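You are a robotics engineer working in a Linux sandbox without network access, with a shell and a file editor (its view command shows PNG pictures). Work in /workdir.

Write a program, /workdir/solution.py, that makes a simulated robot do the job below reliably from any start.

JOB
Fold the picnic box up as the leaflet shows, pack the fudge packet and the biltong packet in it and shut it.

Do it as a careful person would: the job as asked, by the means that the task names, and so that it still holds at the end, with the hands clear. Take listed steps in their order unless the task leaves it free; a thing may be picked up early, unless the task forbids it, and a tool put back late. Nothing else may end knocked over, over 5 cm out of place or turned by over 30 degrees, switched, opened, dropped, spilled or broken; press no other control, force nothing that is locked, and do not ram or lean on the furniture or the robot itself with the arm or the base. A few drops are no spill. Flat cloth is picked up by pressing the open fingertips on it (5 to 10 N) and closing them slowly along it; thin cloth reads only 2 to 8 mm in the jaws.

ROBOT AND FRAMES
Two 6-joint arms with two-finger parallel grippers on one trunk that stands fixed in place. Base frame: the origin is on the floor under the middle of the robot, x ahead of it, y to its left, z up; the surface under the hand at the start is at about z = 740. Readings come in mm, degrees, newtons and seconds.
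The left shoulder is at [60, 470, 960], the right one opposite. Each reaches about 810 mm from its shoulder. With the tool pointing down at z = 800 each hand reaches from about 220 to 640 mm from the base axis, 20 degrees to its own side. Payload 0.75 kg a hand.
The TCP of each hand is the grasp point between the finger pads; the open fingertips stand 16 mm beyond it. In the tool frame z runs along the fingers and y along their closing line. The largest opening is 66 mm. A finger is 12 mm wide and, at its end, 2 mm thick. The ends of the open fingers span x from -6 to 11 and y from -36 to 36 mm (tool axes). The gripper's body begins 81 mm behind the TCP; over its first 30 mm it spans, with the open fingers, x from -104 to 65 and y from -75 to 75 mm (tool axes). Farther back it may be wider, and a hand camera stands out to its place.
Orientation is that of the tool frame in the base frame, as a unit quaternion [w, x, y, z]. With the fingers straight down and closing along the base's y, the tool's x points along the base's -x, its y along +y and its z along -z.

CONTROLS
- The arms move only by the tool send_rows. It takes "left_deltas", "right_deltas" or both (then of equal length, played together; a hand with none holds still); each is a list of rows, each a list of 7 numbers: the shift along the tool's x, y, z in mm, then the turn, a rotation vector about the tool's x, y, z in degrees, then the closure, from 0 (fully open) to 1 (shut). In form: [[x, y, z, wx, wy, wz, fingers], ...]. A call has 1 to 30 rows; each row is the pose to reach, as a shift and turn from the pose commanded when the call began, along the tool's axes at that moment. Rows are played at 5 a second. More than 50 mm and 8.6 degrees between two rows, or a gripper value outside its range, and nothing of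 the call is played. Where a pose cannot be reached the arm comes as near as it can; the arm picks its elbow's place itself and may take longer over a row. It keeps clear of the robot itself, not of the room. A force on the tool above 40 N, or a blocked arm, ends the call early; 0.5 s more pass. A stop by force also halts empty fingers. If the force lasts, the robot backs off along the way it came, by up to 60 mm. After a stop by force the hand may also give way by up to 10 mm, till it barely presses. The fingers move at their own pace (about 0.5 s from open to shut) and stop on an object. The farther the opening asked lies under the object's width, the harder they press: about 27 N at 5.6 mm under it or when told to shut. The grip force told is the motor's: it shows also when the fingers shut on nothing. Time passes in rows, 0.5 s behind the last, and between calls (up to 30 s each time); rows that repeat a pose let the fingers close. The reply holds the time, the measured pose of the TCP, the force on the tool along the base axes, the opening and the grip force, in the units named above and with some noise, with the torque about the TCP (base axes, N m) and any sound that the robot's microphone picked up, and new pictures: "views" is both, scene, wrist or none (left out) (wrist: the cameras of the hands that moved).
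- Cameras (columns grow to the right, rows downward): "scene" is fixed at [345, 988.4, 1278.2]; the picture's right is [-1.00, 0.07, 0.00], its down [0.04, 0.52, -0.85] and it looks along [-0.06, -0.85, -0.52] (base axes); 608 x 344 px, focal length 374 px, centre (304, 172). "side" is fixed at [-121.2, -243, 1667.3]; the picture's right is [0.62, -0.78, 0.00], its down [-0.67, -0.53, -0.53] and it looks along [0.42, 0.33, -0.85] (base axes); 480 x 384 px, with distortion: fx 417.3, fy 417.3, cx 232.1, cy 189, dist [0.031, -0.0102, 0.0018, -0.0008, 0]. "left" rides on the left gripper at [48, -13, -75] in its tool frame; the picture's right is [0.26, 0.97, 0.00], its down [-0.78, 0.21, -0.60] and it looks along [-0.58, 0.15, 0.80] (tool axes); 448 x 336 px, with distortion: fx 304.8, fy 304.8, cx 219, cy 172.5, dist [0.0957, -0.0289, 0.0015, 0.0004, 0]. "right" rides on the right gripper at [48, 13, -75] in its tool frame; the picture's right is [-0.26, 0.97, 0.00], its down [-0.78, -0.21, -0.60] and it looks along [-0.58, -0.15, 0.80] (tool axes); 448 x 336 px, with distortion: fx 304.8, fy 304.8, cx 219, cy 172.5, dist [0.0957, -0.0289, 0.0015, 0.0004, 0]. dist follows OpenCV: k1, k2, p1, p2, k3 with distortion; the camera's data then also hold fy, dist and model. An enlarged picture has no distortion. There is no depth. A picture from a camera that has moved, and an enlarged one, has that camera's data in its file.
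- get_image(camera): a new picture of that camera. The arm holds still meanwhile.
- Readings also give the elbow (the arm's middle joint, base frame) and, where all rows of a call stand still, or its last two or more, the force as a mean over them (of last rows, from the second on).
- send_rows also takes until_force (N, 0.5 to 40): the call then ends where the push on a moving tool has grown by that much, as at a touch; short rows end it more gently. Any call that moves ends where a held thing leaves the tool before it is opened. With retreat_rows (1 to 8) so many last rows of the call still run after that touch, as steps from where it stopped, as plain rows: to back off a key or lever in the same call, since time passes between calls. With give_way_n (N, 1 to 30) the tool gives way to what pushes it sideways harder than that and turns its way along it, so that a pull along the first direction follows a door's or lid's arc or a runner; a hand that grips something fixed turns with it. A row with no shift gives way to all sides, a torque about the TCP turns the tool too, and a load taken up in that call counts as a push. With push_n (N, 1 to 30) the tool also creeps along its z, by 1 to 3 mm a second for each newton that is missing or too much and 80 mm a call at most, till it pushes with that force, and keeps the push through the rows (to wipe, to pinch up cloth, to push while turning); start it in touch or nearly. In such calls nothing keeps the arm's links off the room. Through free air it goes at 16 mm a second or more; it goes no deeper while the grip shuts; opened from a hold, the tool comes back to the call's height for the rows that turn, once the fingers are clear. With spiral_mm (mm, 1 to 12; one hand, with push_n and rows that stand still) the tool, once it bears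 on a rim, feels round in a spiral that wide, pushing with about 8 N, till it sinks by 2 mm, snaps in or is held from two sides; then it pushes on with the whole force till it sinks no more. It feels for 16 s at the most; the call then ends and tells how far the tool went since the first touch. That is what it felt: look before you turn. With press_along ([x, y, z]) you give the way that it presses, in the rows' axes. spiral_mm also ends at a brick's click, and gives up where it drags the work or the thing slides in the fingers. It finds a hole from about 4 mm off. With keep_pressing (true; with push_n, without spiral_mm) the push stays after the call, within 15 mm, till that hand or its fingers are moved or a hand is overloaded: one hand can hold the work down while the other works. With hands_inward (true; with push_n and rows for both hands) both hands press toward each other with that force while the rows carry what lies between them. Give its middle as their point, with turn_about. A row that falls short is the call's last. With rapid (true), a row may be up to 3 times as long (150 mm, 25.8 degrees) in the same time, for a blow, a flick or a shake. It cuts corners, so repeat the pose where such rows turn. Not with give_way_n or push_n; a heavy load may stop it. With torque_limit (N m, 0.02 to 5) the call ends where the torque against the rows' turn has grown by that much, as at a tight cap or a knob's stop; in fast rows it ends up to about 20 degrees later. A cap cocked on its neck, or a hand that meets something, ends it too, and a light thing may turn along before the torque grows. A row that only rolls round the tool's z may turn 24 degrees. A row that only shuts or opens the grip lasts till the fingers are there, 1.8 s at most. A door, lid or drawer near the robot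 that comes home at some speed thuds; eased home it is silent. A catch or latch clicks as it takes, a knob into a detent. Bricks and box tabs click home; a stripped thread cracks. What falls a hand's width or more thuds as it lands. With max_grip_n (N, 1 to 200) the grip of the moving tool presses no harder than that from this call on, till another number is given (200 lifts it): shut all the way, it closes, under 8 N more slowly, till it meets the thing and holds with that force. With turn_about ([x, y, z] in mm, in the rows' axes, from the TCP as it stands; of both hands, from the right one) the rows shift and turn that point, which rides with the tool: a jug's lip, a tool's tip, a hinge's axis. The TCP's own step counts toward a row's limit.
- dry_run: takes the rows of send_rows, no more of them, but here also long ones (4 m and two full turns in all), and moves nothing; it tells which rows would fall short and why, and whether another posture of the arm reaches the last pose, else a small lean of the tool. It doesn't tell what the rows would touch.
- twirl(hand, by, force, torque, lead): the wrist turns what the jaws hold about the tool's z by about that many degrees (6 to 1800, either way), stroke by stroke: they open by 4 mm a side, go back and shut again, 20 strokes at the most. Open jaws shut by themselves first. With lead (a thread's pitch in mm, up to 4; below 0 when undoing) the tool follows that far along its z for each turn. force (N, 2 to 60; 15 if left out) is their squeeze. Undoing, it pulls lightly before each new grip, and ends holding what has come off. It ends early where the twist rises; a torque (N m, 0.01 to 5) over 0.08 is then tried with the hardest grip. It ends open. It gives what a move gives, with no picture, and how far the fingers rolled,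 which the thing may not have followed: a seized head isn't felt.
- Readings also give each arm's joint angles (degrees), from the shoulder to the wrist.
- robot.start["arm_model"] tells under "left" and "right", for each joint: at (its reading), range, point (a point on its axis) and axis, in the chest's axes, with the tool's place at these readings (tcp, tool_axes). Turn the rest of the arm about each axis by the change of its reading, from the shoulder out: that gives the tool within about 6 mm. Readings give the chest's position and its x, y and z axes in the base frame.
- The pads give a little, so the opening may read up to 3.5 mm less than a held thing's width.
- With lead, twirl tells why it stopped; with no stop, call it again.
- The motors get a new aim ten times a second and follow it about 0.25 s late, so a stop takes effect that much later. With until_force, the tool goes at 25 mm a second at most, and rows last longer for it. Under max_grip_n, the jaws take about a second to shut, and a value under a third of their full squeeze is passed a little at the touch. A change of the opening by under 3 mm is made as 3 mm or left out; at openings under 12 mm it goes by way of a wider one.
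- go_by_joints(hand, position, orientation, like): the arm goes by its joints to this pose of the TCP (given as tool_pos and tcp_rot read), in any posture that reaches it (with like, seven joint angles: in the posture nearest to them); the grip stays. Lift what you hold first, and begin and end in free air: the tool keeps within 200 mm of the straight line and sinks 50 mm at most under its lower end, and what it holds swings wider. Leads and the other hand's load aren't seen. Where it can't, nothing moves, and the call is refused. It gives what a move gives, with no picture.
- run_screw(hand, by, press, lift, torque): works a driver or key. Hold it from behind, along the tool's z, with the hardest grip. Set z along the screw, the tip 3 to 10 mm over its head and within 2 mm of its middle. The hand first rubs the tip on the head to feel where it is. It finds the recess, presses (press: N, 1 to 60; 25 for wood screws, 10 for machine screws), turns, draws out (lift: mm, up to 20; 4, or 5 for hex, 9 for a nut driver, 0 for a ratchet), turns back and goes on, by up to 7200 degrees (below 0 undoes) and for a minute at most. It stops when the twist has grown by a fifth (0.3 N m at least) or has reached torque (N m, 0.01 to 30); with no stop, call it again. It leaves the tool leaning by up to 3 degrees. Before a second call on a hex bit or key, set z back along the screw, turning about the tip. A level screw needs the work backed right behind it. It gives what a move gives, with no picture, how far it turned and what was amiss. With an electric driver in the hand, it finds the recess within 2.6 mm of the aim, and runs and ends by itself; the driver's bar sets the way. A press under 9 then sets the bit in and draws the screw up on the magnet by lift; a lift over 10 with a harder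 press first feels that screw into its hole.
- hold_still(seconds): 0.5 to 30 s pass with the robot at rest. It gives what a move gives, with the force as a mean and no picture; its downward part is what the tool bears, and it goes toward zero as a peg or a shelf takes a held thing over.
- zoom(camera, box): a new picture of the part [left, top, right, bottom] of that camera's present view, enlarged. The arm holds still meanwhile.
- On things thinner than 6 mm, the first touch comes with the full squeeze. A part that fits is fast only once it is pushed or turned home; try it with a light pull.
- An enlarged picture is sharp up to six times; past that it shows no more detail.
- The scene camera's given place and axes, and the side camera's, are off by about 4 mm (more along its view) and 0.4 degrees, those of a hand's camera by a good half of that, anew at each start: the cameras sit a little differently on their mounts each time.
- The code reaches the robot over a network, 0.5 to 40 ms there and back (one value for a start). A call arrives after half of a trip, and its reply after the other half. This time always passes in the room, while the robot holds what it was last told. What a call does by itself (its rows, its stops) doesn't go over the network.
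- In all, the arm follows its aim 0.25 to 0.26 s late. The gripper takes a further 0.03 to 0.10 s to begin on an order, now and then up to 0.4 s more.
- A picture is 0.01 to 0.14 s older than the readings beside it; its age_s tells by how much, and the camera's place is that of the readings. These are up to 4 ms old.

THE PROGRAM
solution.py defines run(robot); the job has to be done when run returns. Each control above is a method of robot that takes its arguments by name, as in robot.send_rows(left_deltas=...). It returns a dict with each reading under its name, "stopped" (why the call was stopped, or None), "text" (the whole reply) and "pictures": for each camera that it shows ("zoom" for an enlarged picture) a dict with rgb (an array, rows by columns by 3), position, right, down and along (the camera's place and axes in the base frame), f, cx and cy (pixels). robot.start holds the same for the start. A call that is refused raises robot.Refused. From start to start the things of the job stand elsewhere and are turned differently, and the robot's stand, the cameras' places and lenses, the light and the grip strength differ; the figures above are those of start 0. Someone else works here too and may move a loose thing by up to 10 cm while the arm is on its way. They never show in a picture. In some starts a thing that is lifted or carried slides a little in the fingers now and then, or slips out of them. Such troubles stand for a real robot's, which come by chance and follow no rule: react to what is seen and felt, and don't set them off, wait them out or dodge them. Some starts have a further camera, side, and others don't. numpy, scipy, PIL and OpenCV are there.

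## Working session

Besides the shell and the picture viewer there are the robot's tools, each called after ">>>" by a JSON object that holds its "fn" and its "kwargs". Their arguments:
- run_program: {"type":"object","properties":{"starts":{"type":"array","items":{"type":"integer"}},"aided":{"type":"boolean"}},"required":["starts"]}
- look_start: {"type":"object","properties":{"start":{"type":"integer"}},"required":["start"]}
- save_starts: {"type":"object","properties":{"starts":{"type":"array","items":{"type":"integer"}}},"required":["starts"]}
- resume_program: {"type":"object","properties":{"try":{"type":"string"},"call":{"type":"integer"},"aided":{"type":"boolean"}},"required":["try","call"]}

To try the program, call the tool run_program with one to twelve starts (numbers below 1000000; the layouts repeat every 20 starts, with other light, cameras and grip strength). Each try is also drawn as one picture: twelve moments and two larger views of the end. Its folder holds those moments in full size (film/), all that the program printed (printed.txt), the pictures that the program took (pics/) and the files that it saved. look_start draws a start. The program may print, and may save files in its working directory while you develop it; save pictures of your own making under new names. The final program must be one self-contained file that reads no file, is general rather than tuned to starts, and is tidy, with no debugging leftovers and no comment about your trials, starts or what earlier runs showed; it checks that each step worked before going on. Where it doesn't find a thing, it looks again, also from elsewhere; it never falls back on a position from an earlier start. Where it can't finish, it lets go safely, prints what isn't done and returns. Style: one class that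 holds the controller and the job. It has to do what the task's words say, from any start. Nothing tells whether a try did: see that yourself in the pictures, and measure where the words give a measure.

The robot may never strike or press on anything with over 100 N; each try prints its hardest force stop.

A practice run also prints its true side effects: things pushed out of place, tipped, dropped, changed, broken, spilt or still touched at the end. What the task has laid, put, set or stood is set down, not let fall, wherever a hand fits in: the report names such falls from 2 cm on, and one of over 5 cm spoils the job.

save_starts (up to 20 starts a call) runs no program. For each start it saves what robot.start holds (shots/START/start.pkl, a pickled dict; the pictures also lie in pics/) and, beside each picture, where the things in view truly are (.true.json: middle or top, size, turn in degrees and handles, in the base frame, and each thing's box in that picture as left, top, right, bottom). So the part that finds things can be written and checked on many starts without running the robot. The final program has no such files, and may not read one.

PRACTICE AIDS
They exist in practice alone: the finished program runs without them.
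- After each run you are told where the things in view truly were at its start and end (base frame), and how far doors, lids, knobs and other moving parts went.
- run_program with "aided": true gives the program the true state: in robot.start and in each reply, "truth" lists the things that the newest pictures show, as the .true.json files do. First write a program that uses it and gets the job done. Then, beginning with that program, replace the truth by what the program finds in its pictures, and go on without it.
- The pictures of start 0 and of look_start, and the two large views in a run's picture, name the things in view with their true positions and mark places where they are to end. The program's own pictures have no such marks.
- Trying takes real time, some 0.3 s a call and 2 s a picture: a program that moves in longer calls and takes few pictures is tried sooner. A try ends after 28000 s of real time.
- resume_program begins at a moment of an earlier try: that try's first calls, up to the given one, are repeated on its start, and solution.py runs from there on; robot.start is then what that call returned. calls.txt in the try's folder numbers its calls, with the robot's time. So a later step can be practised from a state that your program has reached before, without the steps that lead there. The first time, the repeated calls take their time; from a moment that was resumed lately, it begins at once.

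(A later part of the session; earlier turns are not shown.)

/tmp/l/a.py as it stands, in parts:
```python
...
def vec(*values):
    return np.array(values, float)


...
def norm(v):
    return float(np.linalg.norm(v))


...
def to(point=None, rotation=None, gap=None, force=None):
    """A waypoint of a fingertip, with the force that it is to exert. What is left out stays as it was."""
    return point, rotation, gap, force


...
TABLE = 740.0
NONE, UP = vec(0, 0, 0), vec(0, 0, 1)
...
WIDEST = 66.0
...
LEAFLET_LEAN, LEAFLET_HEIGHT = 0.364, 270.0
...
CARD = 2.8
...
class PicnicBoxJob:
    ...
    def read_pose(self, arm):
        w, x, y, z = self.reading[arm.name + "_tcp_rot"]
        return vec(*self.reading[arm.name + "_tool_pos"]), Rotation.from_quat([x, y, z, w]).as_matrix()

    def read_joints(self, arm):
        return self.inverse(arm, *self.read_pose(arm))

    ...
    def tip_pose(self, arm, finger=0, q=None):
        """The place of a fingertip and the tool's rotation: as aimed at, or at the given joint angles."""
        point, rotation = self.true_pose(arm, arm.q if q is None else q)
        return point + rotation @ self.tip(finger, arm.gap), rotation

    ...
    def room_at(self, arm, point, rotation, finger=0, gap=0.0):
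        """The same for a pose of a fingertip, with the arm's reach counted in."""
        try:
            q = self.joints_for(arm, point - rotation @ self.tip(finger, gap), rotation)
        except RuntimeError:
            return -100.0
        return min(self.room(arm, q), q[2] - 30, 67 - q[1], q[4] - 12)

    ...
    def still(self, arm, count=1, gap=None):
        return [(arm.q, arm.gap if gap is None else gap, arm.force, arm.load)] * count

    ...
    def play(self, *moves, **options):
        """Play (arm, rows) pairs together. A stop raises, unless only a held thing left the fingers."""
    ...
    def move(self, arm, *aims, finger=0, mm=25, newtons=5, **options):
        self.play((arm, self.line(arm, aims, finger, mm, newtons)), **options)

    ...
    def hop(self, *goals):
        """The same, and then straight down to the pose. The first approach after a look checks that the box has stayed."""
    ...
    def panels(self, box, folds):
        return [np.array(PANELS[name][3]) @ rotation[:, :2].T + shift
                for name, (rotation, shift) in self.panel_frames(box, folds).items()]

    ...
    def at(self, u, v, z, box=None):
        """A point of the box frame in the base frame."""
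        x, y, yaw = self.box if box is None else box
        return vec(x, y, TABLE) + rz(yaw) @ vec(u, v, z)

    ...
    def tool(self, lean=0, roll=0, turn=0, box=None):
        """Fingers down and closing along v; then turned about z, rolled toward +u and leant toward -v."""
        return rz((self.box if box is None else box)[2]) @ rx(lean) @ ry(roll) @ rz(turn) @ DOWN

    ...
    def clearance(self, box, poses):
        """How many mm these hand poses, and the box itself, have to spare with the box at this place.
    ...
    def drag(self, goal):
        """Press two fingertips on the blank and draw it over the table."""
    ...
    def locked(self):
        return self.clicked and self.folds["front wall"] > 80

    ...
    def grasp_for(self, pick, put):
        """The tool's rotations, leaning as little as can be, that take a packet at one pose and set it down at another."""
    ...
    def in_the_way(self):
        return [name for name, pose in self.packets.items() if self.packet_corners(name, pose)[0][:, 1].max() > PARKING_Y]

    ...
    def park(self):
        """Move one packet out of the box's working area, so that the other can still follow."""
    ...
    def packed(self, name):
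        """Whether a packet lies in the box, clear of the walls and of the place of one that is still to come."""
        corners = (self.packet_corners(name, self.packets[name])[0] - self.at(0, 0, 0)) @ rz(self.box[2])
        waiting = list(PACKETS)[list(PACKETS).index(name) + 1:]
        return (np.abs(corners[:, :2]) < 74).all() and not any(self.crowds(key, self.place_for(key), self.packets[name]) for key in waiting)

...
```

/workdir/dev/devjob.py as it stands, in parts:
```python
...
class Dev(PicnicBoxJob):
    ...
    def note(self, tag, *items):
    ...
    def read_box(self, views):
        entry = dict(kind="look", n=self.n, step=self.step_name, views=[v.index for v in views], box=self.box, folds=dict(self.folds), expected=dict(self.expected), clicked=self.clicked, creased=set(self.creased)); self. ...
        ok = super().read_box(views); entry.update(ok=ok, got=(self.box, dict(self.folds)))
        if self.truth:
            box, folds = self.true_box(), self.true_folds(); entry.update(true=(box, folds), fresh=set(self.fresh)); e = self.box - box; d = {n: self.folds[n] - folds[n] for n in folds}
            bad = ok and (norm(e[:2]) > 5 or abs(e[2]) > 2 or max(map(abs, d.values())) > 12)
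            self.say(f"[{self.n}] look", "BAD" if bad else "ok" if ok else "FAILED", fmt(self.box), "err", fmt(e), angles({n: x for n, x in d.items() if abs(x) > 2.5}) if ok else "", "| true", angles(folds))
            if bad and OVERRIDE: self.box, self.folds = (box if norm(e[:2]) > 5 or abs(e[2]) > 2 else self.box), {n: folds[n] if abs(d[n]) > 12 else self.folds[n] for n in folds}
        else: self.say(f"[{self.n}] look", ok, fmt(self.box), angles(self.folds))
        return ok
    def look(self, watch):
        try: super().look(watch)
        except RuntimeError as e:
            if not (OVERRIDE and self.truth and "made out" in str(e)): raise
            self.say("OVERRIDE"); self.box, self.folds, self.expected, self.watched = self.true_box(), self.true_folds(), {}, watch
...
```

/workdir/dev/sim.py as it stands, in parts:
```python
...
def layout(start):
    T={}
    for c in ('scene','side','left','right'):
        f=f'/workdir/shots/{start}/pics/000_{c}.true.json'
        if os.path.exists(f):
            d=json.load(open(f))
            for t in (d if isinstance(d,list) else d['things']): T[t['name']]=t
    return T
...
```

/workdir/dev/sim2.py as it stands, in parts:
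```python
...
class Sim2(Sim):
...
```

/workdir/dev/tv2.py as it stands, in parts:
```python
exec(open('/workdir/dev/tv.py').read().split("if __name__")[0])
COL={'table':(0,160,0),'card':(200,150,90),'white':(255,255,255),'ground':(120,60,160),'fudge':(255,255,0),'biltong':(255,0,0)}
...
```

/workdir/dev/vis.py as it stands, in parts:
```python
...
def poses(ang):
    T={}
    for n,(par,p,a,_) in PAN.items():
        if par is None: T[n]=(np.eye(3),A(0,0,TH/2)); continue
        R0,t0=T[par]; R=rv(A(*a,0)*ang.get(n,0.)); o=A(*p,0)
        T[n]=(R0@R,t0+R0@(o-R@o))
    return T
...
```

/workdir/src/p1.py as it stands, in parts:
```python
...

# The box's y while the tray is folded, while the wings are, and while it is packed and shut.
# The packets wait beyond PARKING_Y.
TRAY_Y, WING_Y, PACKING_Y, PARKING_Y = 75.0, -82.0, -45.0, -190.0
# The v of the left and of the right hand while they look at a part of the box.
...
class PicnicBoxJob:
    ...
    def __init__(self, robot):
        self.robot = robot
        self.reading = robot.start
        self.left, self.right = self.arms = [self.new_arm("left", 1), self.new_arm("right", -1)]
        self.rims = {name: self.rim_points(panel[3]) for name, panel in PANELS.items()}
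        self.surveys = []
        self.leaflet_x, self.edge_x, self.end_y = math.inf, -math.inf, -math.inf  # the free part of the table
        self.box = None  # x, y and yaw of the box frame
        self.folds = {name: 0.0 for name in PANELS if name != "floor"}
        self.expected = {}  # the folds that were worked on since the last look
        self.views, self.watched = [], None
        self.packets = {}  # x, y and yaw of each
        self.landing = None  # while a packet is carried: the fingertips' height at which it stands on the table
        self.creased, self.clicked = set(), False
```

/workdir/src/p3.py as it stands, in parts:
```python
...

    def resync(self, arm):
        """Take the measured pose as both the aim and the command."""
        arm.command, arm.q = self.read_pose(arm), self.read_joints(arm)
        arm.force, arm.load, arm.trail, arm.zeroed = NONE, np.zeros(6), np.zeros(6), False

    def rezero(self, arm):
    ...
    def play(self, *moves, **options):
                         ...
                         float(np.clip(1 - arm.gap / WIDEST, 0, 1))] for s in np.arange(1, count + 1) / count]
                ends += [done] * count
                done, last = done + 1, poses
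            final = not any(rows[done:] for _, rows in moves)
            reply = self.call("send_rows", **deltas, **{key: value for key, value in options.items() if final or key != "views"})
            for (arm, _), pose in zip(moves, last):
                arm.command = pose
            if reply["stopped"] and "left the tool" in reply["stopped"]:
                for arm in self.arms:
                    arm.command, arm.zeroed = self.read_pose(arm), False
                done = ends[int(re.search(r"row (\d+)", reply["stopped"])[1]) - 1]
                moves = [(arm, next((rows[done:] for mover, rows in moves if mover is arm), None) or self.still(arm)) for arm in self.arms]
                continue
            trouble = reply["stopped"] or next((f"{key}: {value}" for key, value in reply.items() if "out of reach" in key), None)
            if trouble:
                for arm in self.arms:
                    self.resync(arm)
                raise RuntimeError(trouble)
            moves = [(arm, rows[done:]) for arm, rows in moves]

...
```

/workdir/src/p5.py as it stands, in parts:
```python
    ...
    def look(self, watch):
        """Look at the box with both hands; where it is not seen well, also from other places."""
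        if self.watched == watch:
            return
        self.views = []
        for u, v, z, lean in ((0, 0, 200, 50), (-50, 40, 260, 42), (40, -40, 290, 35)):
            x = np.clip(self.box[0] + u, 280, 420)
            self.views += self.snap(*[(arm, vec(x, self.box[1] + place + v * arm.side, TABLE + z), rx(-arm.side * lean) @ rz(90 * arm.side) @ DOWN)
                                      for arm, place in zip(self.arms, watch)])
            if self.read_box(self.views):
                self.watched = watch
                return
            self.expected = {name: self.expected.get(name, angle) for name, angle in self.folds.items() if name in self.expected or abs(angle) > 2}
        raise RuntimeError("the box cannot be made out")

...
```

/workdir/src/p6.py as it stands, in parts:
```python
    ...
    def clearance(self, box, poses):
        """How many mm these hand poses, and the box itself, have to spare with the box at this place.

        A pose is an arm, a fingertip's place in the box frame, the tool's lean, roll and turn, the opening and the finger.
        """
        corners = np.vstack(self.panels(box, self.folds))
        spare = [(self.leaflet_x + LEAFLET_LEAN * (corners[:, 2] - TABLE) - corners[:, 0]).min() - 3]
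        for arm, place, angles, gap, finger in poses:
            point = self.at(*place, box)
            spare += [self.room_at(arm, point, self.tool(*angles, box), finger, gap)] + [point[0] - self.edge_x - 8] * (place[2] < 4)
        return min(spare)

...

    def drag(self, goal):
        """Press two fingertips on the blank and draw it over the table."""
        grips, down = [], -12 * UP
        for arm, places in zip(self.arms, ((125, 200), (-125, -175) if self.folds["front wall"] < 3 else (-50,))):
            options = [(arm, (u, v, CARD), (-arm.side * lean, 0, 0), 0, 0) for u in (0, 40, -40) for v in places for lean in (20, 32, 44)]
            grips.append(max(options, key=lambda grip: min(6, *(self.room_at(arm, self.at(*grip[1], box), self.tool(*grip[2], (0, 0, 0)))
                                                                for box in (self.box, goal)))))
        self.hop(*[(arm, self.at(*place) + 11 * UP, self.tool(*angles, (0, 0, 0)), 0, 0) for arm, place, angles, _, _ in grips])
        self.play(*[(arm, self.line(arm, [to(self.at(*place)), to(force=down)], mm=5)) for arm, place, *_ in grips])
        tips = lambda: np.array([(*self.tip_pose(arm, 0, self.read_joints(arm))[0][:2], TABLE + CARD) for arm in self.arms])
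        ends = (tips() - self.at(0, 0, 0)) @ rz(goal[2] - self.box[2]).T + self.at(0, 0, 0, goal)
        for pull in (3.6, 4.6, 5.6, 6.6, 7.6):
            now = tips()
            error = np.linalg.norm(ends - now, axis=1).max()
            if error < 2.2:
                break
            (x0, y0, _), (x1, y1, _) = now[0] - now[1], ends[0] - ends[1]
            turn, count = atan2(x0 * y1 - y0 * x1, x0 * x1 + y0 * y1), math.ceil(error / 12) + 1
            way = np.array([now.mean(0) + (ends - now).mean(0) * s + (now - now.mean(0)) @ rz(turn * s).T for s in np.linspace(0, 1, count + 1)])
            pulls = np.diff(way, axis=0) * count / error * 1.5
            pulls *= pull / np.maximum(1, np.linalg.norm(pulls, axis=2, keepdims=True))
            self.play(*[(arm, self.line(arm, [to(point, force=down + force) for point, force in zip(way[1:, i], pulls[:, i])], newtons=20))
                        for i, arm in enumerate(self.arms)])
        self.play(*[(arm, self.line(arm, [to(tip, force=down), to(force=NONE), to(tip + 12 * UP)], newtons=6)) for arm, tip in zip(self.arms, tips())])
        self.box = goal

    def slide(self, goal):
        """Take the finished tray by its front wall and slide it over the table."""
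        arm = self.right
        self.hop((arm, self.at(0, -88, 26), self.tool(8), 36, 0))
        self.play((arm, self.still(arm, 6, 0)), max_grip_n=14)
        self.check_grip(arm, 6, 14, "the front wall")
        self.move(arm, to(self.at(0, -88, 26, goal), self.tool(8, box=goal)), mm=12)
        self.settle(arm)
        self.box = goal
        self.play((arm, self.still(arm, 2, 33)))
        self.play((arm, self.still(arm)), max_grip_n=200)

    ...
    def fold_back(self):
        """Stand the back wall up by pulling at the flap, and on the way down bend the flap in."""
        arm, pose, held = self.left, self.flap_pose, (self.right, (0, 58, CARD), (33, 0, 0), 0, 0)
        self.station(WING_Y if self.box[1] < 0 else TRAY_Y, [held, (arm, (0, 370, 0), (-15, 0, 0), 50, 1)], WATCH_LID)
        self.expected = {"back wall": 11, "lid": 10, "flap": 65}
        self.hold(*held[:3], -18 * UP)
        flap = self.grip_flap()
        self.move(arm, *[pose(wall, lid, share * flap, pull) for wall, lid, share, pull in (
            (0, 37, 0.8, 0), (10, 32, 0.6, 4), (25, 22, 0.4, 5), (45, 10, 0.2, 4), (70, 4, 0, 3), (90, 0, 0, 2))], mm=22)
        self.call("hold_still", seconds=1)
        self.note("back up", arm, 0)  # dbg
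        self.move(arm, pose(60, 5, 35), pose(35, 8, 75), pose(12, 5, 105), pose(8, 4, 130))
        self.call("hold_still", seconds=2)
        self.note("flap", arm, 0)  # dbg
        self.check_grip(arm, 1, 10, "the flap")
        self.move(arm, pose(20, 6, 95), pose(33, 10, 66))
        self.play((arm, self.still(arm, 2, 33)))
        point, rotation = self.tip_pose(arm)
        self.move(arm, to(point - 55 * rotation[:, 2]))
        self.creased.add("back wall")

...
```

```bash
cd /workdir; (timeout 560 dev/l2 a '12,mu_f=.9,mu_c=.6' &  timeout 560 dev/l2 b '0,mu_f=.9,mu_c=.6' ; wait); grep -v "missing\|engaged\|released" /tmp/l/a.txt | tail -n +30 | cut -c1-230
```

```text
Stopped: there is no room to put a packet aside. Not done: clear the working area, bring the blank into reach, raise the far side, fold the near side, fold the far side, fold the far front ear, fold the far back ear, fold the near front ear, fold the near back ear, roll the front wall over the ears, fold the back wall and the flap, fold the far wing, fold the near wing, lift the lid off the table, pack the biltong packet, pack the fudge packet, shut the lid.
Stopped: the lid slips off the finger. Not done: fold the back wall and the flap, clear the working area, fold the far wing, fold the near wing, lift the lid off the table, pack the biltong packet, pack the fudge packet, shut the lid.
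[49] t=104 stroke 0 40 9 L + [70.0 50.3 38.1] - [128.3 50.4 34.0] err [0.1 1.0 -0.6] F [17.0 -11.3 -5.1] gap 58.4 gf 1.7 | fs:39 [0.2 0.5 0.0]
[53] t=110 stroke 12 60 5 L + [50.0 48.0 42.0] - [108.1 47.8 37.2] err [-6.1 -1.7 -0.6] F [15.6 -10.7 -3.8] gap 58.3 gf 1.2 | fs:67 [0.3 0.4 0.0]
[54] t=112 high 1.2 8.0 | fs:145 fbe:-11 ffe:-10 [0.3 0.4 0.1]
[55] t=116 over L + [34.8 47.9 27.7] - [53.3 47.9 26.5] err [1.2 -1.6 -0.8] F [11.4 -6.2 10.6] gap 18.5 gf 2.5 | fs:144 fbe:-10 ffe:-9 [0.2 0.4 0.1]
[60] t=126 fit 0 ([358.9 77.3 2.0] 77 0.0 [0.4 0.3 0.1])
[60] look ok [358.9 77.3 2.0] err [0.1 0.1 -0.0] fbe:-7 ffe:-7 | true fs:79
[60] t=126 real=43 STEP fold the near side | fs:79 [-0.1 -0.1 0.0]
[60] t=126 station [358.9 77.3 2.0] -14.9 [390.0 75.0 0.0] 14.3 | fs:79 [-0.1 -0.1 0.0]
      moved picnic box [360.3, 77.0, 741.4] 2.3 -> [389.6, 74.4, 741.4] 0.8 tilt 0
[67] t=140 fit 0 ([388.1 74.7 0.6] 160 0.0 [0.3 0.2 0.1])
[67] look ok [388.1 74.7 0.6] err [0.0 0.2 0.0] fbe:-7 ffe:-7 | true fs:79
[75] t=154 stroke 0 40 9 R + [-60.4 -50.0 38.5] - [-126.7 -50.2 35.4] err [2.1 -1.2 0.9] F [-3.2 1.9 -5.0] gap 66.4 gf 1.7 | fs:79 ns:42 [0.4 -0.8 0.1]
[79] t=160 stroke 12 60 5 R + [-34.7 -52.2 44.7] - [-100.7 -50.6 40.9] err [14.1 -1.7 3.1] F [-11.0 -14.9 2.2] gap 66.2 gf 0.9 | fs:79 ns:76 [0.4 -0.9 0.1]
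[80] t=163 high -3.0 16.0 | fs:79 ns:165 nbe:-90 nfe:-88 [0.5 -0.9 0.1]
[81] t=167 over R + [-24.9 -50.5 13.5] - [-43.3 -50.5 12.7] err [3.9 -1.6 -4.8] F [-11.7 -11.2 15.8] gap 18.4 gf 1.7 | fs:79 ns:166 nbe:-90 nfe:-88 [0.5 -0.9 0.1]
[85] t=176 fit 0 ([389.0 73.8 0.8] 179 0.0 [0.3 0.3 0.1])
[85] look ok [389.0 73.8 0.8] err [0.1 0.2 -0.0] fbe:-7 ffe:-7 | true fs:79 ns:88 nbe:-35 nfe:-35
[85] t=176 real=57 STEP fold the far side | fs:79 ns:88 nbe:-35 nfe:-35 [-0.1 -0.2 0.0]
[93] t=189 high -4.1 16.0 | fs:167 ns:88 fbe:-90 nbe:-35 ffe:-90 nfe:-35 [1.3 0.4 -0.0]
[94] t=193 over L + [20.9 48.7 12.9] - [39.3 48.6 11.4] err [-6.3 -1.1 -6.1] F [4.4 0.3 16.5] gap 18.4 gf 1.7 | fs:168 ns:88 fbe:-90 nbe:-35 ffe:-90 nfe:-35 [1.1 0.2 0.1]
[99] t=203 fit 0 ([390.6 73.8 0.6] 179 0.0 [0.3 0.3 0.1])
[99] look ok [390.6 73.8 0.6] err [0.1 0.1 -0.0] fbe:-5 ffe:-5 | true fs:90 ns:88 fbe:-35 nbe:-35 ffe:-35 nfe:-35
[99] t=203 real=65 STEP fold the far front ear | fs:90 ns:88 fbe:-35 nbe:-35 ffe:-35 nfe:-35 [-0.1 -0.1 0.0]
[109] t=223 pinched R + [87.4 -54.1 22.9] - [81.4 -54.1 22.9] err [-1.0 -0.0 -1.1] F [-10.0 -8.8 4.8] gap 6.0 gf 27.0 | fs:90 ns:88 fbe:-35 nbe:-35 ffe:174 nfe:-35 [-0.3 0.1 0.0]
[112] t=230 fit 0 ([390.4 74.0 0.6] 176 0.0 [0.3 0.3 0.1])
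[112] look BAD [390.4 74.0 0.6] err [0.1 0.1 0.0] fbe:-5 ffe:13 | true fs:88 ns:88 fbe:-35 nbe:-35 ffe:87 nfe:-35
[112] t=230 real=73 STEP fold the far back ear | fs:88 ns:88 fbe:-35 nbe:-35 ffe:87 nfe:-35 [-0.1 -0.1 -0.0]
[121] t=250 pinched L + [81.8 54.1 24.0] - [87.9 54.1 24.0] err [-0.2 -0.0 0.0] F [-9.9 6.8 5.9] gap 6.1 gf 27.0 | fs:90 ns:88 fbe:174 nbe:-35 ffe:87 nfe:-35 [-0.1 -0.1 -0.0]
[124] t=257 fit 0 ([390.4 74.1 0.6] 177 0.0 [0.3 0.3 0.1])
[124] look BAD [390.4 74.1 0.6] err [0.1 0.2 0.0] fbe:13 | true fs:88 ns:88 fbe:87 nbe:-35 ffe:87 nfe:-35
[124] t=257 real=81 STEP fold the near front ear | fs:88 ns:88 fbe:87 nbe:-35 ffe:87 nfe:-35 [-0.1 -0.2 -0.0]
[133] t=277 pinched R + [-81.7 -55.3 22.4] - [-87.6 -55.3 22.4] err [0.7 -1.7 -1.6] F [4.7 5.6 -2.6] gap 5.9 gf 27.0 | fs:88 ns:90 fbe:87 nbe:-35 ffe:87 nfe:174 [0.1 -0.1 0.2]
[136] t=284 fit 0 ([390.5 74.2 0.8] 181 0.0 [0.3 0.2 0.1])
[136] look BAD [390.5 74.2 0.8] err [0.0 0.2 -0.0] nfe:14 | true fs:88 ns:87 fbe:87 nbe:-35 ffe:87 nfe:87
[136] t=284 real=88 STEP fold the near back ear | fs:88 ns:87 fbe:87 nbe:-35 ffe:87 nfe:87 [-0.0 -0.2 0.0]
[145] t=304 pinched L + [-87.2 54.3 23.2] - [-81.2 54.3 23.2] err [0.8 0.2 -0.8] F [5.2 -4.6 -3.9] gap 6.0 gf 27.0 | fs:88 ns:90 fbe:87 nbe:174 ffe:87 nfe:87 [-0.0 -0.1 0.0]
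[148] t=311 fit 0 ([390.5 74.3 0.8] 189 0.0 [0.2 0.2 0.1])
[148] look BAD [390.5 74.3 0.8] err [-0.0 0.2 -0.0] nbe:14 | true fs:88 ns:88 fbe:87 nbe:87 ffe:87 nfe:87
[148] t=311 real=96 STEP clear the working area | fs:88 ns:88 fbe:87 nbe:87 ffe:87 nfe:87 [0.0 -0.2 0.0]
[149] t=313 packet biltong [421.4 -258.3 -3.3] 7694.5 ERR [0.1 -0.2 -0.1] z 751.0 tilt 0
[150] t=315 packet fudge [298.8 -251.9 90.0] 6012.5 ERR [-0.0 -0.3 0.1] z 751.0 tilt 0
[150] t=315 real=97 STEP roll the front wall over the ears | fs:88 ns:88 fbe:87 nbe:87 ffe:87 nfe:87 [0.0 -0.2 0.0]
[151] t=317 fit 0 ([390.5 73.9 0.8] 178 0.0 [0.2 0.3 0.1])
[151] look ok [390.5 73.9 0.8] err [0.0 -0.2 0.0]  | true fs:88 ns:88 fbe:87 nbe:87 ffe:87 nfe:87
[151] t=317 station [390.5 73.9 0.8] -100.0 [270.0 75.0 0.0] 11.2 | fs:88 ns:88 fbe:87 nbe:87 ffe:87 nfe:87 [-0.0 0.2 -0.0]
      moved picnic box [392.0, 74.1, 741.4] 1.0 -> [279.5, 72.7, 741.4] 0.3 tilt 0
[162] t=336 fit 0 ([274.9 73.5 -0.5] 51 0.0 [0.7 0.5 0.3])
[162] look ok [274.9 73.5 -0.5] err [0.3 -0.2 0.1]  | true fs:88 ns:88 fbe:87 nbe:87 ffe:87 nfe:87
[171] t=353 stroke 0 40 7 R + [-3.8 -121.1 89.6] - [-3.5 -169.1 75.5] err [-2.7 10.2 3.8] F [2.0 1.3 -7.9] gap 50.0 gf 0 | fs:88 ns:88 fbe:87 nbe:87 ffe:87 nfe:87 fw:6 [-0.1 1.8 0.3]
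[175] t=360 stroke 0 40 9 R + [-4.7 -122.7 89.5] - [-4.5 -170.7 75.4] err [-2.4 9.9 3.7] F [1.8 1.3 -7.6] gap 50.0 gf 0.0 | fs:88 ns:88 fbe:87 nbe:87 ffe:87 nfe:87 fw:13 [0.3 3.1 0.6]
[178] t=367 fit 0 ([275.4 75.7 0.0] 48 0.0 [0.8 1.3 0.3])
[178] look ok [275.4 75.7 0.0] err [0.4 -1.0 -0.1]  | true fs:88 ns:88 fbe:87 nbe:87 ffe:87 nfe:87 fw:13
[185] t=383 scooped R + [1.2 -84.8 118.7] - [1.2 -120.2 83.3] err [0.4 0.6 0.6] F [-6.3 -11.3 6.6] gap 50.1 gf 0.4 | fs:88 ns:88 fbe:87 nbe:87 ffe:88 nfe:88 fw:69 wt:4 iw:3 [-1.0 1.3 0.1]
[188] t=389 fit 0 ([275.0 77.2 0.2] 61 0.0 [0.8 1.1 0.3])
[188] look ok [275.0 77.2 0.2] err [0.7 -0.0 -0.0] wt:3 | true fs:88 ns:88 fbe:87 nbe:87 ffe:87 nfe:87 fw:30
[195] t=405 up R + [0.8 -96.2 93.5] - [0.8 -131.4 58.1] err [-0.1 0.9 0.5] F [-6.2 -10.3 7.6] gap 49.9 gf 0 | fs:88 ns:88 fbe:87 nbe:87 ffe:89 nfe:89 fw:85 wt:4 iw:3 [-0.8 0.9 -0.0]
[196] t=406 roll R + [2.5 -58.5 82.6] - [2.3 -102.3 45.4] err [1.5 1.3 2.0] F [-5.5 -10.5 8.9] gap 57.5 gf 0.2 | fs:88 ns:88 fbe:87 nbe:87 ffe:90 nfe:90 fw:90 wt:42 iw:9 [-0.8 1.1 0.0]
[197] t=408 roll R + [2.6 -46.9 56.3] - [2.2 -97.9 27.1] err [1.4 0.9 0.7] F [-5.4 -11.6 9.2] gap 58.8 gf 0.5 | fs:89 ns:89 fbe:87 nbe:87 ffe:90 nfe:90 fw:90 wt:80 iw:10 [-0.9 1.2 0.0]
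[198] t=409 roll R + [2.8 -50.2 34.1] - [2.7 -92.2 20.5] err [1.8 3.6 3.1] F [-5.3 -12.4 10.3] gap 44.2 gf 1.1 | fs:90 ns:90 fbe:87 nbe:87 ffe:90 nfe:90 fw:91 wt:100 iw:20 [-0.9 1.2 0.0]
[199] t=410 roll R + [3.1 -64.8 19.8] - [3.1 -92.3 19.0] err [2.1 2.9 2.6] F [-5.3 -15.9 6.5] gap 27.5 gf 2.5 | fs:90 ns:90 fbe:87 nbe:87 ffe:90 nfe:90 fw:90 wt:96 iw:55 [-1.0 1.4 0.0]
[201] heard click, click
[201] t=413 pinch R + [3.9 -83.2 17.5] - [4.0 -92.5 17.5] err [0.9 1.4 1.1] F [5.3 10.7 -9.0] gap 9.3 gf 8.7 | fs:89 ns:89 fbe:87 nbe:87 ffe:90 nfe:90 fw:89 wt:90 iw:91 [-2.1 1.5 -0.6]
[205] t=420 fit 0 ([273.4 78.6 -0.1] 83 0.0 [0.7 0.3 0.3])
[205] look ok [273.4 78.6 -0.1] err [0.5 -0.2 0.3] ns:-3 ffe:-3 nfe:-3 fw:5 wt:-8 iw:8 | true fs:89 ns:89 fbe:87 nbe:87 ffe:90 nfe:90 fw:89 wt:90 iw:90
[205] t=420 real=124 STEP fold the back wall and the flap | fs:89 ns:89 fbe:87 nbe:87 ffe:90 nfe:90 fw:89 wt:90 iw:90 [-0.5 0.2 -0.3]
[206] t=422 fit 0 ([272.7 78.0 -0.5] 114 0.0 [0.7 0.4 0.2])
[206] look ok [272.7 78.0 -0.5] err [-0.2 -0.7 -0.1] ns:-3 ffe:-6 nfe:-5 wt:-7 iw:8 | true fs:89 ns:89 fbe:87 nbe:87 ffe:90 nfe:90 fw:89 wt:90 iw:90
[214] t=438 stroke 0 40 4 L + [3.8 308.8 140.6] - [2.7 260.6 154.0] err [-0.5 -5.1 0.9] F [7.5 -0.5 -11.0] gap 50.0 gf 0 | fs:89 ns:89 fbe:87 nbe:87 ffe:90 nfe:90 fw:89 wt:90 iw:90 [1.2 -2.3 1.0]
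[218] t=447 stroke 0 40 5 L + [8.4 310.6 140.7] - [6.3 262.5 154.3] err [-0.8 -6.4 1.0] F [7.5 -0.7 -11.0] gap 50.0 gf 0 | fs:89 ns:89 fbe:87 nbe:87 ffe:90 nfe:90 fw:89 wt:90 iw:90 [2.4 -5.5 2.1]
[219] t=452 TROUBLE the lid slips off the finger | fs:89 ns:89 fbe:87 nbe:87 ffe:90 nfe:90 fw:89 wt:90 iw:90 [3.0 -7.1 2.7]
      moved picnic box [277.3, 67.4, 741.3] 2.8 -> [268.9, 39.7, 741.4] 2.7 tilt 0
[227] t=462 fit 0 None
[227] t=462 fit 24 ([252.9 77.8 2.7] 33 1354.5 [2.0 4.9 0.5])
[227] t=462 fit 180 ([264.9 54.7 2.8] 40 40.5 [0.9 1.8 0.2])
[227] look FAILED [272.7 78.0 -0.5] err [6.8 41.0 -2.9]  | true fs:89 ns:89 fbe:87 nbe:87 ffe:90 nfe:90 fw:89 wt:90 iw:90
[228] t=463 fit 0 ([271.1 75.8 2.3] 152 245.2 [0.5 1.0 0.1])
[228] look BAD [271.1 75.8 2.3] err [5.3 38.8 -0.1] fs:6 ns:-9 fbe:-94 nbe:-92 ffe:-4 nfe:-84 fw:-58 wt:-17 iw:-42 bw:18 fl:-7 | true fs:89 ns:89 fbe:87 nbe:87 ffe:90 nfe:90 fw:89 wt:90 iw:90
[228] t=463 station [265.8 37.0 2.4] -1.0 [270.0 75.0 0.0] 11.8 | fs:89 ns:89 fbe:87 nbe:87 ffe:90 nfe:90 fw:89 wt:90 iw:90 [0.0 0.0 0.0]
      moved picnic box [267.5, 36.5, 741.4] 2.6 -> [266.4, 39.2, 752.6] 2.8 tilt 7
      moved picnic box [266.4, 39.2, 752.6] 2.8 -> [271.5, 76.2, 752.3] 0.1 tilt 7
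      moved picnic box [271.5, 76.2, 752.3] 0.1 -> [271.4, 74.2, 741.4] 0.1 tilt 0
[236] t=477 fit 0 ([269.6 73.0 -0.2] 113 0.0 [0.8 0.5 0.2])
[236] look ok [269.6 73.0 -0.2] err [-0.3 -1.6 -0.1] fs:5 ns:-9 ffe:-6 fl:-6 | true fs:89 ns:89 fbe:87 nbe:87 ffe:90 nfe:90 fw:89 wt:90 iw:90
[244] t=493 stroke 0 40 4 L + [2.9 308.2 140.5] - [2.0 260.0 153.9] err [-0.5 -5.0 0.8] F [7.7 -0.8 -11.0] gap 50.0 gf 0 | fs:89 ns:89 fbe:87 nbe:87 ffe:90 nfe:90 fw:89 wt:90 iw:90 [1.0 -1.5 0.8]
[248] t=502 stroke 0 40 5 L + [6.0 310.2 140.7] - [4.4 262.1 154.2] err [-0.7 -6.1 1.0] F [7.7 -0.9 -11.0] gap 50.0 gf 0 | fs:89 ns:89 fbe:87 nbe:87 ffe:90 nfe:90 fw:89 wt:90 iw:90 [1.7 -4.8 1.5]
[249] t=506 TROUBLE the lid slips off the finger | fs:89 ns:89 fbe:87 nbe:87 ffe:90 nfe:90 fw:89 wt:90 iw:90 [2.0 -6.5 1.9]
      moved picnic box [273.1, 63.4, 741.3] 2.1 -> [264.6, 35.3, 741.4] 2.0 tilt 0
[257] t=516 fit 0 ([269.2 71.2 1.0] 20 1485.0 [2.4 2.3 0.5])
[257] t=516 fit 24 ([264.0 50.2 2.7] 43 13.5 [0.7 1.6 0.1])
[257] t=516 fit 180 ([262.2 34.8 1.8] 69 0.0 [0.9 0.7 0.2])
[257] look ok [262.2 34.8 1.8] err [0.1 0.7 0.0] fs:5 ns:-9 ffe:-6 | true fs:89 ns:89 fbe:87 nbe:87 ffe:90 nfe:90 fw:89 wt:90 iw:90
[257] t=516 station [262.2 34.8 1.8] -0.9 [270.0 75.0 0.0] 11.8 | fs:89 ns:89 fbe:87 nbe:87 ffe:90 nfe:90 fw:89 wt:90 iw:90 [-0.1 -0.7 -0.0]
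      moved picnic box [263.8, 33.6, 741.4] 2.0 -> [262.6, 37.0, 752.6] 2.2 tilt 7
      moved picnic box [262.6, 37.0, 752.6] 2.2 -> [271.3, 76.3, 752.3] 0.1 tilt 7
      moved picnic box [271.3, 76.3, 752.3] 0.1 -> [271.1, 74.1, 741.4] 0.2 tilt 0
[265] t=530 fit 0 ([269.5 74.4 0.0] 113 0.0 [0.7 0.4 0.2])
[265] look ok [269.5 74.4 0.0] err [-0.1 -0.2 -0.0] fs:4 ns:-9 ffe:-8 | true fs:89 ns:89 fbe:87 nbe:87 ffe:90 nfe:90 fw:89 wt:90 iw:90
[273] t=546 stroke 0 40 4 L + [2.5 309.9 140.5] - [1.7 261.7 153.9] err [-0.5 -4.9 0.8] F [7.8 -0.7 -11.1] gap 50.0 gf 0 | fs:89 ns:89 fbe:87 nbe:87 ffe:90 nfe:90 fw:89 wt:90 iw:90 [0.8 -3.1 0.7]
[277] t=555 stroke 0 40 5 L + [5.6 312.0 140.7] - [4.1 263.9 154.2] err [-0.8 -6.1 1.0] F [7.8 -0.9 -11.1] gap 50.0 gf 0 | fs:89 ns:89 fbe:87 nbe:87 ffe:90 nfe:90 fw:89 wt:90 iw:90 [1.5 -6.5 1.4]
[278] t=559 TROUBLE the lid slips off the finger | fs:89 ns:89 fbe:87 nbe:87 ffe:90 nfe:90 fw:89 wt:90 iw:90 [1.9 -8.2 1.8]
      moved picnic box [273.1, 62.9, 741.4] 2.3 -> [264.8, 35.6, 741.4] 2.2 tilt 0
[286] t=570 fit 0 ([273.1 73.1 1.2] 17 1732.5 [2.0 3.5 0.7])
[286] t=570 fit 24 ([264.1 51.9 2.8] 41 27.0 [0.7 1.7 0.1])
[286] t=570 fit 180 ([263.5 35.4 2.2] 71 0.0 [0.8 0.7 0.2])
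[286] look ok [263.5 35.4 2.2] err [1.1 0.9 0.2] ns:-9 ffe:-8 | true fs:89 ns:89 fbe:87 nbe:87 ffe:90 nfe:90 fw:89 wt:90 iw:90
[286] t=570 station [263.5 35.4 2.2] -1.9 [270.0 75.0 0.0] 11.8 | fs:89 ns:89 fbe:87 nbe:87 ffe:90 nfe:90 fw:89 wt:90 iw:90 [-1.1 -0.9 -0.2]
      moved picnic box [264.1, 34.0, 741.4] 2.1 -> [262.5, 37.5, 752.6] 2.5 tilt 7
      moved picnic box [262.5, 37.5, 752.6] 2.5 -> [269.9, 76.2, 752.3] 0.1 tilt 7
      moved picnic box [269.9, 76.2, 752.3] 0.1 -> [270.1, 73.7, 741.4] 0.0 tilt 0
[294] t=584 fit 0 ([268.8 74.6 -0.1] 116 0.0 [0.7 0.4 0.2])
[294] look ok [268.8 74.6 -0.1] err [0.2 0.4 0.1] ns:-9 ffe:-8 | true fs:89 ns:89 fbe:87 nbe:87 ffe:90 nfe:90 fw:89 wt:90 iw:90
[302] t=600 stroke 0 40 4 L + [2.6 310.5 140.5] - [1.8 262.3 153.9] err [-0.5 -4.9 0.8] F [7.8 -0.7 -11.1] gap 50.0 gf 0 | fs:89 ns:89 fbe:87 nbe:87 ffe:90 nfe:90 fw:89 wt:90 iw:90 [0.6 -3.7 0.7]
[306] t=609 stroke 0 40 5 L + [6.0 312.7 140.7] - [4.5 264.6 154.2] err [-0.7 -6.2 1.0] F [7.8 -0.8 -11.1] gap 50.0 gf 0 | fs:89 ns:89 fbe:87 nbe:87 ffe:90 nfe:90 fw:89 wt:90 iw:90 [1.5 -7.2 1.5]
[307] t=613 TROUBLE the lid slips off the finger | fs:89 ns:89 fbe:87 nbe:87 ffe:90 nfe:90 fw:89 wt:90 iw:90 [2.0 -8.8 2.0]
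      moved picnic box [272.3, 62.4, 741.3] 2.4 -> [264.0, 34.9, 741.4] 2.2 tilt 0
[315] t=624 fit 0 ([265.0 65.7 0.2] 24 931.5 [0.9 2.8 0.5])
[315] t=624 fit 24 ([261.2 52.3 2.5] 42 54.0 [0.9 2.1 0.2])
[315] t=624 fit 180 ([261.9 34.4 2.0] 72 0.0 [0.7 0.7 0.2])
[315] look ok [261.9 34.4 2.0] err [0.3 0.6 0.1] ns:-9 ffe:-8 | true fs:89 ns:89 fbe:87 nbe:87 ffe:90 nfe:90 fw:89 wt:90 iw:90
[315] t=624 station [261.9 34.4 2.0] -2.8 [270.0 75.0 0.0] 11.8 | fs:89 ns:89 fbe:87 nbe:87 ffe:90 nfe:90 fw:89 wt:90 iw:90 [-0.3 -0.6 -0.1]
      moved picnic box [263.2, 33.3, 741.4] 2.2 -> [262.0, 36.5, 752.6] 2.4 tilt 7
      moved picnic box [262.0, 36.5, 752.6] 2.4 -> [271.0, 76.2, 752.3] 0.1 tilt 7
      moved picnic box [271.0, 76.2, 752.3] 0.1 -> [271.0, 74.2, 741.4] 0.1 tilt 0
[323] t=638 fit 0 ([269.5 75.2 -0.1] 116 0.0 [0.7 0.4 0.2])
[323] look ok [269.5 75.2 -0.1] err [0.1 0.5 0.0] ns:-9 ffe:-8 | true fs:89 ns:89 fbe:87 nbe:87 ffe:90 nfe:90 fw:89 wt:90 iw:90
[331] t=654 stroke 0 40 4 L + [2.7 310.5 140.5] - [1.8 262.4 153.9] err [-0.5 -4.9 0.8] F [7.8 -0.7 -11.1] gap 50.0 gf 0 | fs:89 ns:89 fbe:87 nbe:87 ffe:90 nfe:90 fw:89 wt:90 iw:90 [0.7 -3.8 0.7]
[335] t=663 stroke 0 40 5 L + [5.7 312.7 140.7] - [4.2 264.6 154.2] err [-0.8 -6.2 1.0] F [7.8 -0.8 -11.1] gap 50.0 gf 0 | fs:89 ns:89 fbe:87 nbe:87 ffe:90 nfe:90 fw:89 wt:90 iw:90 [1.6 -7.3 1.5]
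[336] t=667 TROUBLE the lid slips off the finger | fs:89 ns:89 fbe:87 nbe:87 ffe:90 nfe:90 fw:89 wt:90 iw:90 [2.1 -8.9 1.9]
      moved picnic box [273.3, 62.8, 741.3] 2.4 -> [265.0, 35.3, 741.4] 2.3 tilt 0
[344] t=678 fit 0 ([272.3 73.5 0.6] 16 1890.0 [2.2 3.1 0.8])
[344] t=678 fit 24 ([261.7 53.4 2.5] 41 67.5 [0.9 2.3 0.2])
[344] t=678 fit 180 ([262.3 34.6 2.0] 72 0.0 [0.8 0.7 0.2])
[344] look ok [262.3 34.6 2.0] err [-0.3 0.6 -0.0] ns:-9 ffe:-8 | true fs:89 ns:89 fbe:87 nbe:87 ffe:90 nfe:90 fw:89 wt:90 iw:90
[344] t=678 GAVE UP the lid slips off the finger | fs:89 ns:89 fbe:87 nbe:87 ffe:90 nfe:90 fw:89 wt:90 iw:90 [0.3 -0.6 0.0]
END t=684 real=194 fs:89 ns:89 fbe:87 nbe:87 ffe:90 nfe:90 fw:89 wt:90 iw:90 [148.2 -297.6 11.0] [26.1 -286.7 11.0]
194s real, 684s sim, peak 41 {'fudge packet|right finger1': 6.6, 'fudge packet|right finger-1': 5.6}
near {'right rail|right front ear': (12, 96)}
```

```bash
cd /workdir; cat > dev/ed.py <<'E'
import glob
def rep(a,b,n=1):
    hits=[(f,open(f).read()) for f in sorted(glob.glob('/workdir/src/p?.py'))+['/workdir/dev/devjob.py']]
    c=sum(s.count(a) for f,s in hits); assert c==n,(c,a)
    for f,s in hits:
        if a in s: open(f,'w').write(s.replace(a,b))
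def cut(a,b,new):
    "replace from a up to (not including) b"
    hits=[(f,s) for f in sorted(glob.glob('/workdir/src/p?.py')) for s in [open(f).read()] if a in s]; assert len(hits)==1 and hits[0][1].count(a)==1,a
    f,s=hits[0]; i=s.index(a); j=s.index(b,i+1) if b else len(s); open(f,'w').write(s[:i]+new+s[j:])
E
python3 - <<'E'
import sys; sys.path.insert(0,'/workdir/dev')
from ed import *
cut('''        corners = np.vstack(self.panels(box, self.folds))
        spare''','    def drag(','''        panels = self.panels(box, self.folds)
        corners = np.vstack(panels)
        spare = [(self.leaflet_x + LEAFLET_LEAN * (corners[:, 2] - TABLE) - corners[:, 0]).min() - 3, panels[0][:, 0].min() - self.edge_x + 10]
        for arm, place, angles, gap, finger in poses:
            point = self.at(*place, box)
            spare += [self.room_at(arm, point, self.tool(*angles, box), finger, gap)] + [point[0] - self.edge_x - 8] * (place[2] < 4)
        return min(spare)

    def best_place(self, lowest, poses):
        """The place of the box, with a y of at least this, that leaves the most room for these poses."""
        def merit(box):
            return min(self.clearance(box, poses), 15) - 0.2 * abs(box[2]) - 0.015 * norm(box[:2] - self.box[:2])

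        best = max((vec(x, lowest + y, 2) for x in range(270, 460, 20) for y in range(0, 81, 20)), key=merit)
        for step in vec((10, 10, 3), (5, 5, 2), (3, 3, 2), (2, 2, 1)):
            places = [best + step * signs for signs in product((-1, 0, 1), repeat=3)]
            best = max((box for box in places if box[1] >= lowest), key=merit)
        return best

    def station(self, lowest, poses, watch):
        """See that the box lies square, not beyond this y, and so that the hands have room for these poses."""
        for _ in range(4):
            spare = self.clearance(self.box, poses)
            placed = lowest - 6 < self.box[1] < lowest + 100 and abs(self.box[2]) < 10
            if placed and spare >= 5:
                return
            goal = self.best_place(lowest, poses)
            self.note("station", self.box, spare, goal, self.clearance(goal, poses))  # dbg
            if placed and spare >= max(self.clearance(goal, poses) - 3, -1):
                return
            (self.slide if self.locked() else self.drag)(goal)
            self.look(watch)
        if abs(self.box[1] - goal[1]) > 25 or self.clearance(self.box, poses) < -4:
            raise RuntimeError("the box is not where the hands have room")

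''')
rep('self.hop((arm, self.at(0, -88, 26), self.tool(8), 36, 0))','self.hop((arm, self.at(0, -88, 26), self.tool(), 36, 0))')
rep('self.tool(8, box=goal)','self.tool(box=goal)')
rep('''# The box's y while the tray is folded, while the wings are, and while it is packed and shut.
# The packets wait beyond PARKING_Y.
TRAY_Y, WING_Y, PACKING_Y, PARKING_Y = 75.0, -82.0, -45.0, -190.0''','''# The packets wait beyond PARKING_Y. That sets the box's lowest y while the tray is folded, while the wings are,
# and while it is packed.
TRAY_Y, WING_Y, PACKING_Y, PARKING_Y = 42.0, -82.0, -45.0, -190.0''')
rep('self.station(WING_Y if self.box[1] < 0 else TRAY_Y, [held','self.station(WING_Y, [held')
rep('''    def resync(self, arm):
        """Take the measured pose as both the aim and the command."""
        arm.command, arm.q = self.read_pose(arm), self.read_joints(arm)
        arm.force, arm.load, arm.trail, arm.zeroed = NONE, np.zeros(6), np.zeros(6), False
''','''    def relax(self, arm):
        """Take the measured pose as the aim."""
        arm.q, arm.force, arm.load, arm.trail = self.read_joints(arm), NONE, np.zeros(6), np.zeros(6)

    def resync(self, arm):
        """Take it as the command too, as the robot does at a stop."""
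        self.relax(arm)
        arm.command, arm.zeroed = self.read_pose(arm), False
''')
cut('''        for arm in self.arms:
            self.resync(arm)
            arm.gap = self.reading''','''        self.landing = None
        self.rise''','''        for arm in self.arms:
            self.relax(arm)
            point, rotation = self.tip_pose(arm)
            carrying = arm is self.right and self.landing and self.reading["right_finger_gap"] > 35
            self.move(arm, to(vec(*point[:2], self.landing + CARD) if carrying else point + 5 * UP), mm=6)
            self.play((arm, self.still(arm, 2, min(WIDEST, self.reading[arm.name + "_finger_gap"] + 14))))
            self.move(arm, to(self.tip_pose(arm)[0] - 30 * rotation[:, 2]), mm=10, max_grip_n=200)
''')
rep('max(map(abs, d.values())) > 12)','max(abs(x) - 8 * ("ear" in n) for n, x in d.items()) > 12)')
rep('''            self.expected = {name: self.expected.get(name, angle) for name, angle in self.folds.items() if name in self.expected or abs(angle) > 2}
''','')
E
cat > dev/tp.py <<'E'
# parking and stations on all layouts, without moving
import sys,time; sys.path.insert(0,'/workdir/dev')
from sim2 import *
from importlib.machinery import SourceFileLoader
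G={}; exec(SourceFileLoader('b','/workdir/dev/build').load_module().source(False),G); vec=G['vec']; np.set_printoptions(precision=0,suppress=True)
rb=Sim2(12); J=G['PicnicBoxJob'](rb)
for k in range(20):
    T=layout(k); P=lambda n:vec(*T[n]['centre'][:2],T[n]['yaw']); J.box=P('picnic box'); J.packets={n:P(n+' packet') for n in ('biltong','fudge')}
    lx=next((t['centre'][0] for n,t in T.items() if 'leaflet' in n),0); J.leaflet_x=round((lx-96-28)/50)*50+28; J.edge_x=J.leaflet_x-358; J.end_y=ENDS[k]; out=[]
    def carry(name,put,floor,h):
        r=J.grasp_for(J.packets[name],put); out.append(f'{name} {J.packets[name]}->{put} lean {np.degrees(np.arccos(-r[0][2,2])):.0f}'); J.packets[name]=put
    J.carry=carry; t=time.time()
    try:
        while J.in_the_way(): J.park()
    except RuntimeError as e: out.append(str(e))
    print(k,J.leaflet_x,J.end_y,out,[J.grasp_for(p,vec(380,-40,90)) is not None for p in J.packets.values()],f'{time.time()-t:.1f}s')
E
python3 dev/tp.py
```

```text
0 478 -350 ['biltong [ 352. -195.   99.]->[ 350. -255.   90.] lean 0', 'fudge [ 229. -144.  -96.]->[ 430. -250.   90.] lean 12'] [True, True] 0.2s
1 478 -350 ['biltong [ 397. -139.  -61.]->[ 400. -228.    0.] lean 0', 'fudge [ 292. -224.  102.]->[ 290. -250.   90.] lean 0'] [True, True] 0.1s
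2 578 -250 ['biltong [ 508.  -43. -108.]->[ 500. -220.    0.] lean 12', 'fudge [ 344.  -33. -106.]->[ 340. -218.    0.] lean 0'] [True, True] 0.1s
3 528 -300 ['biltong [ 428. -137. -129.]->[ 430. -228.    0.] lean 0', 'fudge [ 314. -134.  -92.]->[ 300. -226.    0.] lean 0'] [True, True] 0.1s
4 -72 -350 ['there is no room to put a packet aside'] [False, False] 0.1s
5 528 -250 ['biltong [418. -70. 179.]->[ 420. -220.    0.] lean 0', 'fudge [ 255.  -66. -107.]->[ 280. -218.    0.] lean 6'] [True, True] 0.1s
6 578 -350 ['biltong [ 429. -187.   46.]->[ 430. -228.    0.] lean 0', 'fudge [ 315. -164.  -99.]->[ 310. -250.   90.] lean 0'] [True, True] 0.1s
7 528 -300 ['biltong [ 422. -116.  -23.]->[ 420. -228.    0.] lean 0', 'fudge [ 271. -107.  130.]->[ 280. -226.    0.] lean 0'] [True, True] 0.1s
8 478 -450 [] [True, True] 0.0s
9 528 -350 ['biltong [ 416. -178. -120.]->[ 420. -228.    0.] lean 0', 'fudge [ 318. -131.  -92.]->[ 310. -250.   90.] lean 0'] [True, True] 0.1s
10 -72 -350 ['there is no room to put a packet aside'] [False, False] 0.1s
11 528 -300 ['biltong [ 377. -180.   68.]->[ 410. -228.    0.] lean 0', 'fudge [ 262.  -77. -112.]->[ 280. -226.    0.] lean 12'] [True, True] 0.3s
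12 578 -350 ['fudge [ 304. -193.  -94.]->[ 300. -250.   90.] lean 0'] [True, True] 0.1s
13 -72 -450 [] [False, False] 0.1s
14 528 -450 [] [True, True] 0.0s
15 528 -450 ['fudge [ 317. -226. -157.]->[ 320. -226.    0.] lean 0'] [True, True] 0.1s
16 -72 -350 ['there is no room to put a packet aside'] [False, False] 0.1s
17 628 -400 ['fudge [ 361. -174.   73.]->[ 360. -250.   90.] lean 0'] [True, True] 0.1s
18 528 -350 ['biltong [ 460. -203.   93.]->[ 460. -255.   90.] lean 0', 'fudge [ 327. -161.  175.]->[ 330. -226.    0.] lean 0'] [True, True] 0.1s
19 -72 -300 ['there is no room to put a packet aside'] [False, False] 0.1s
```

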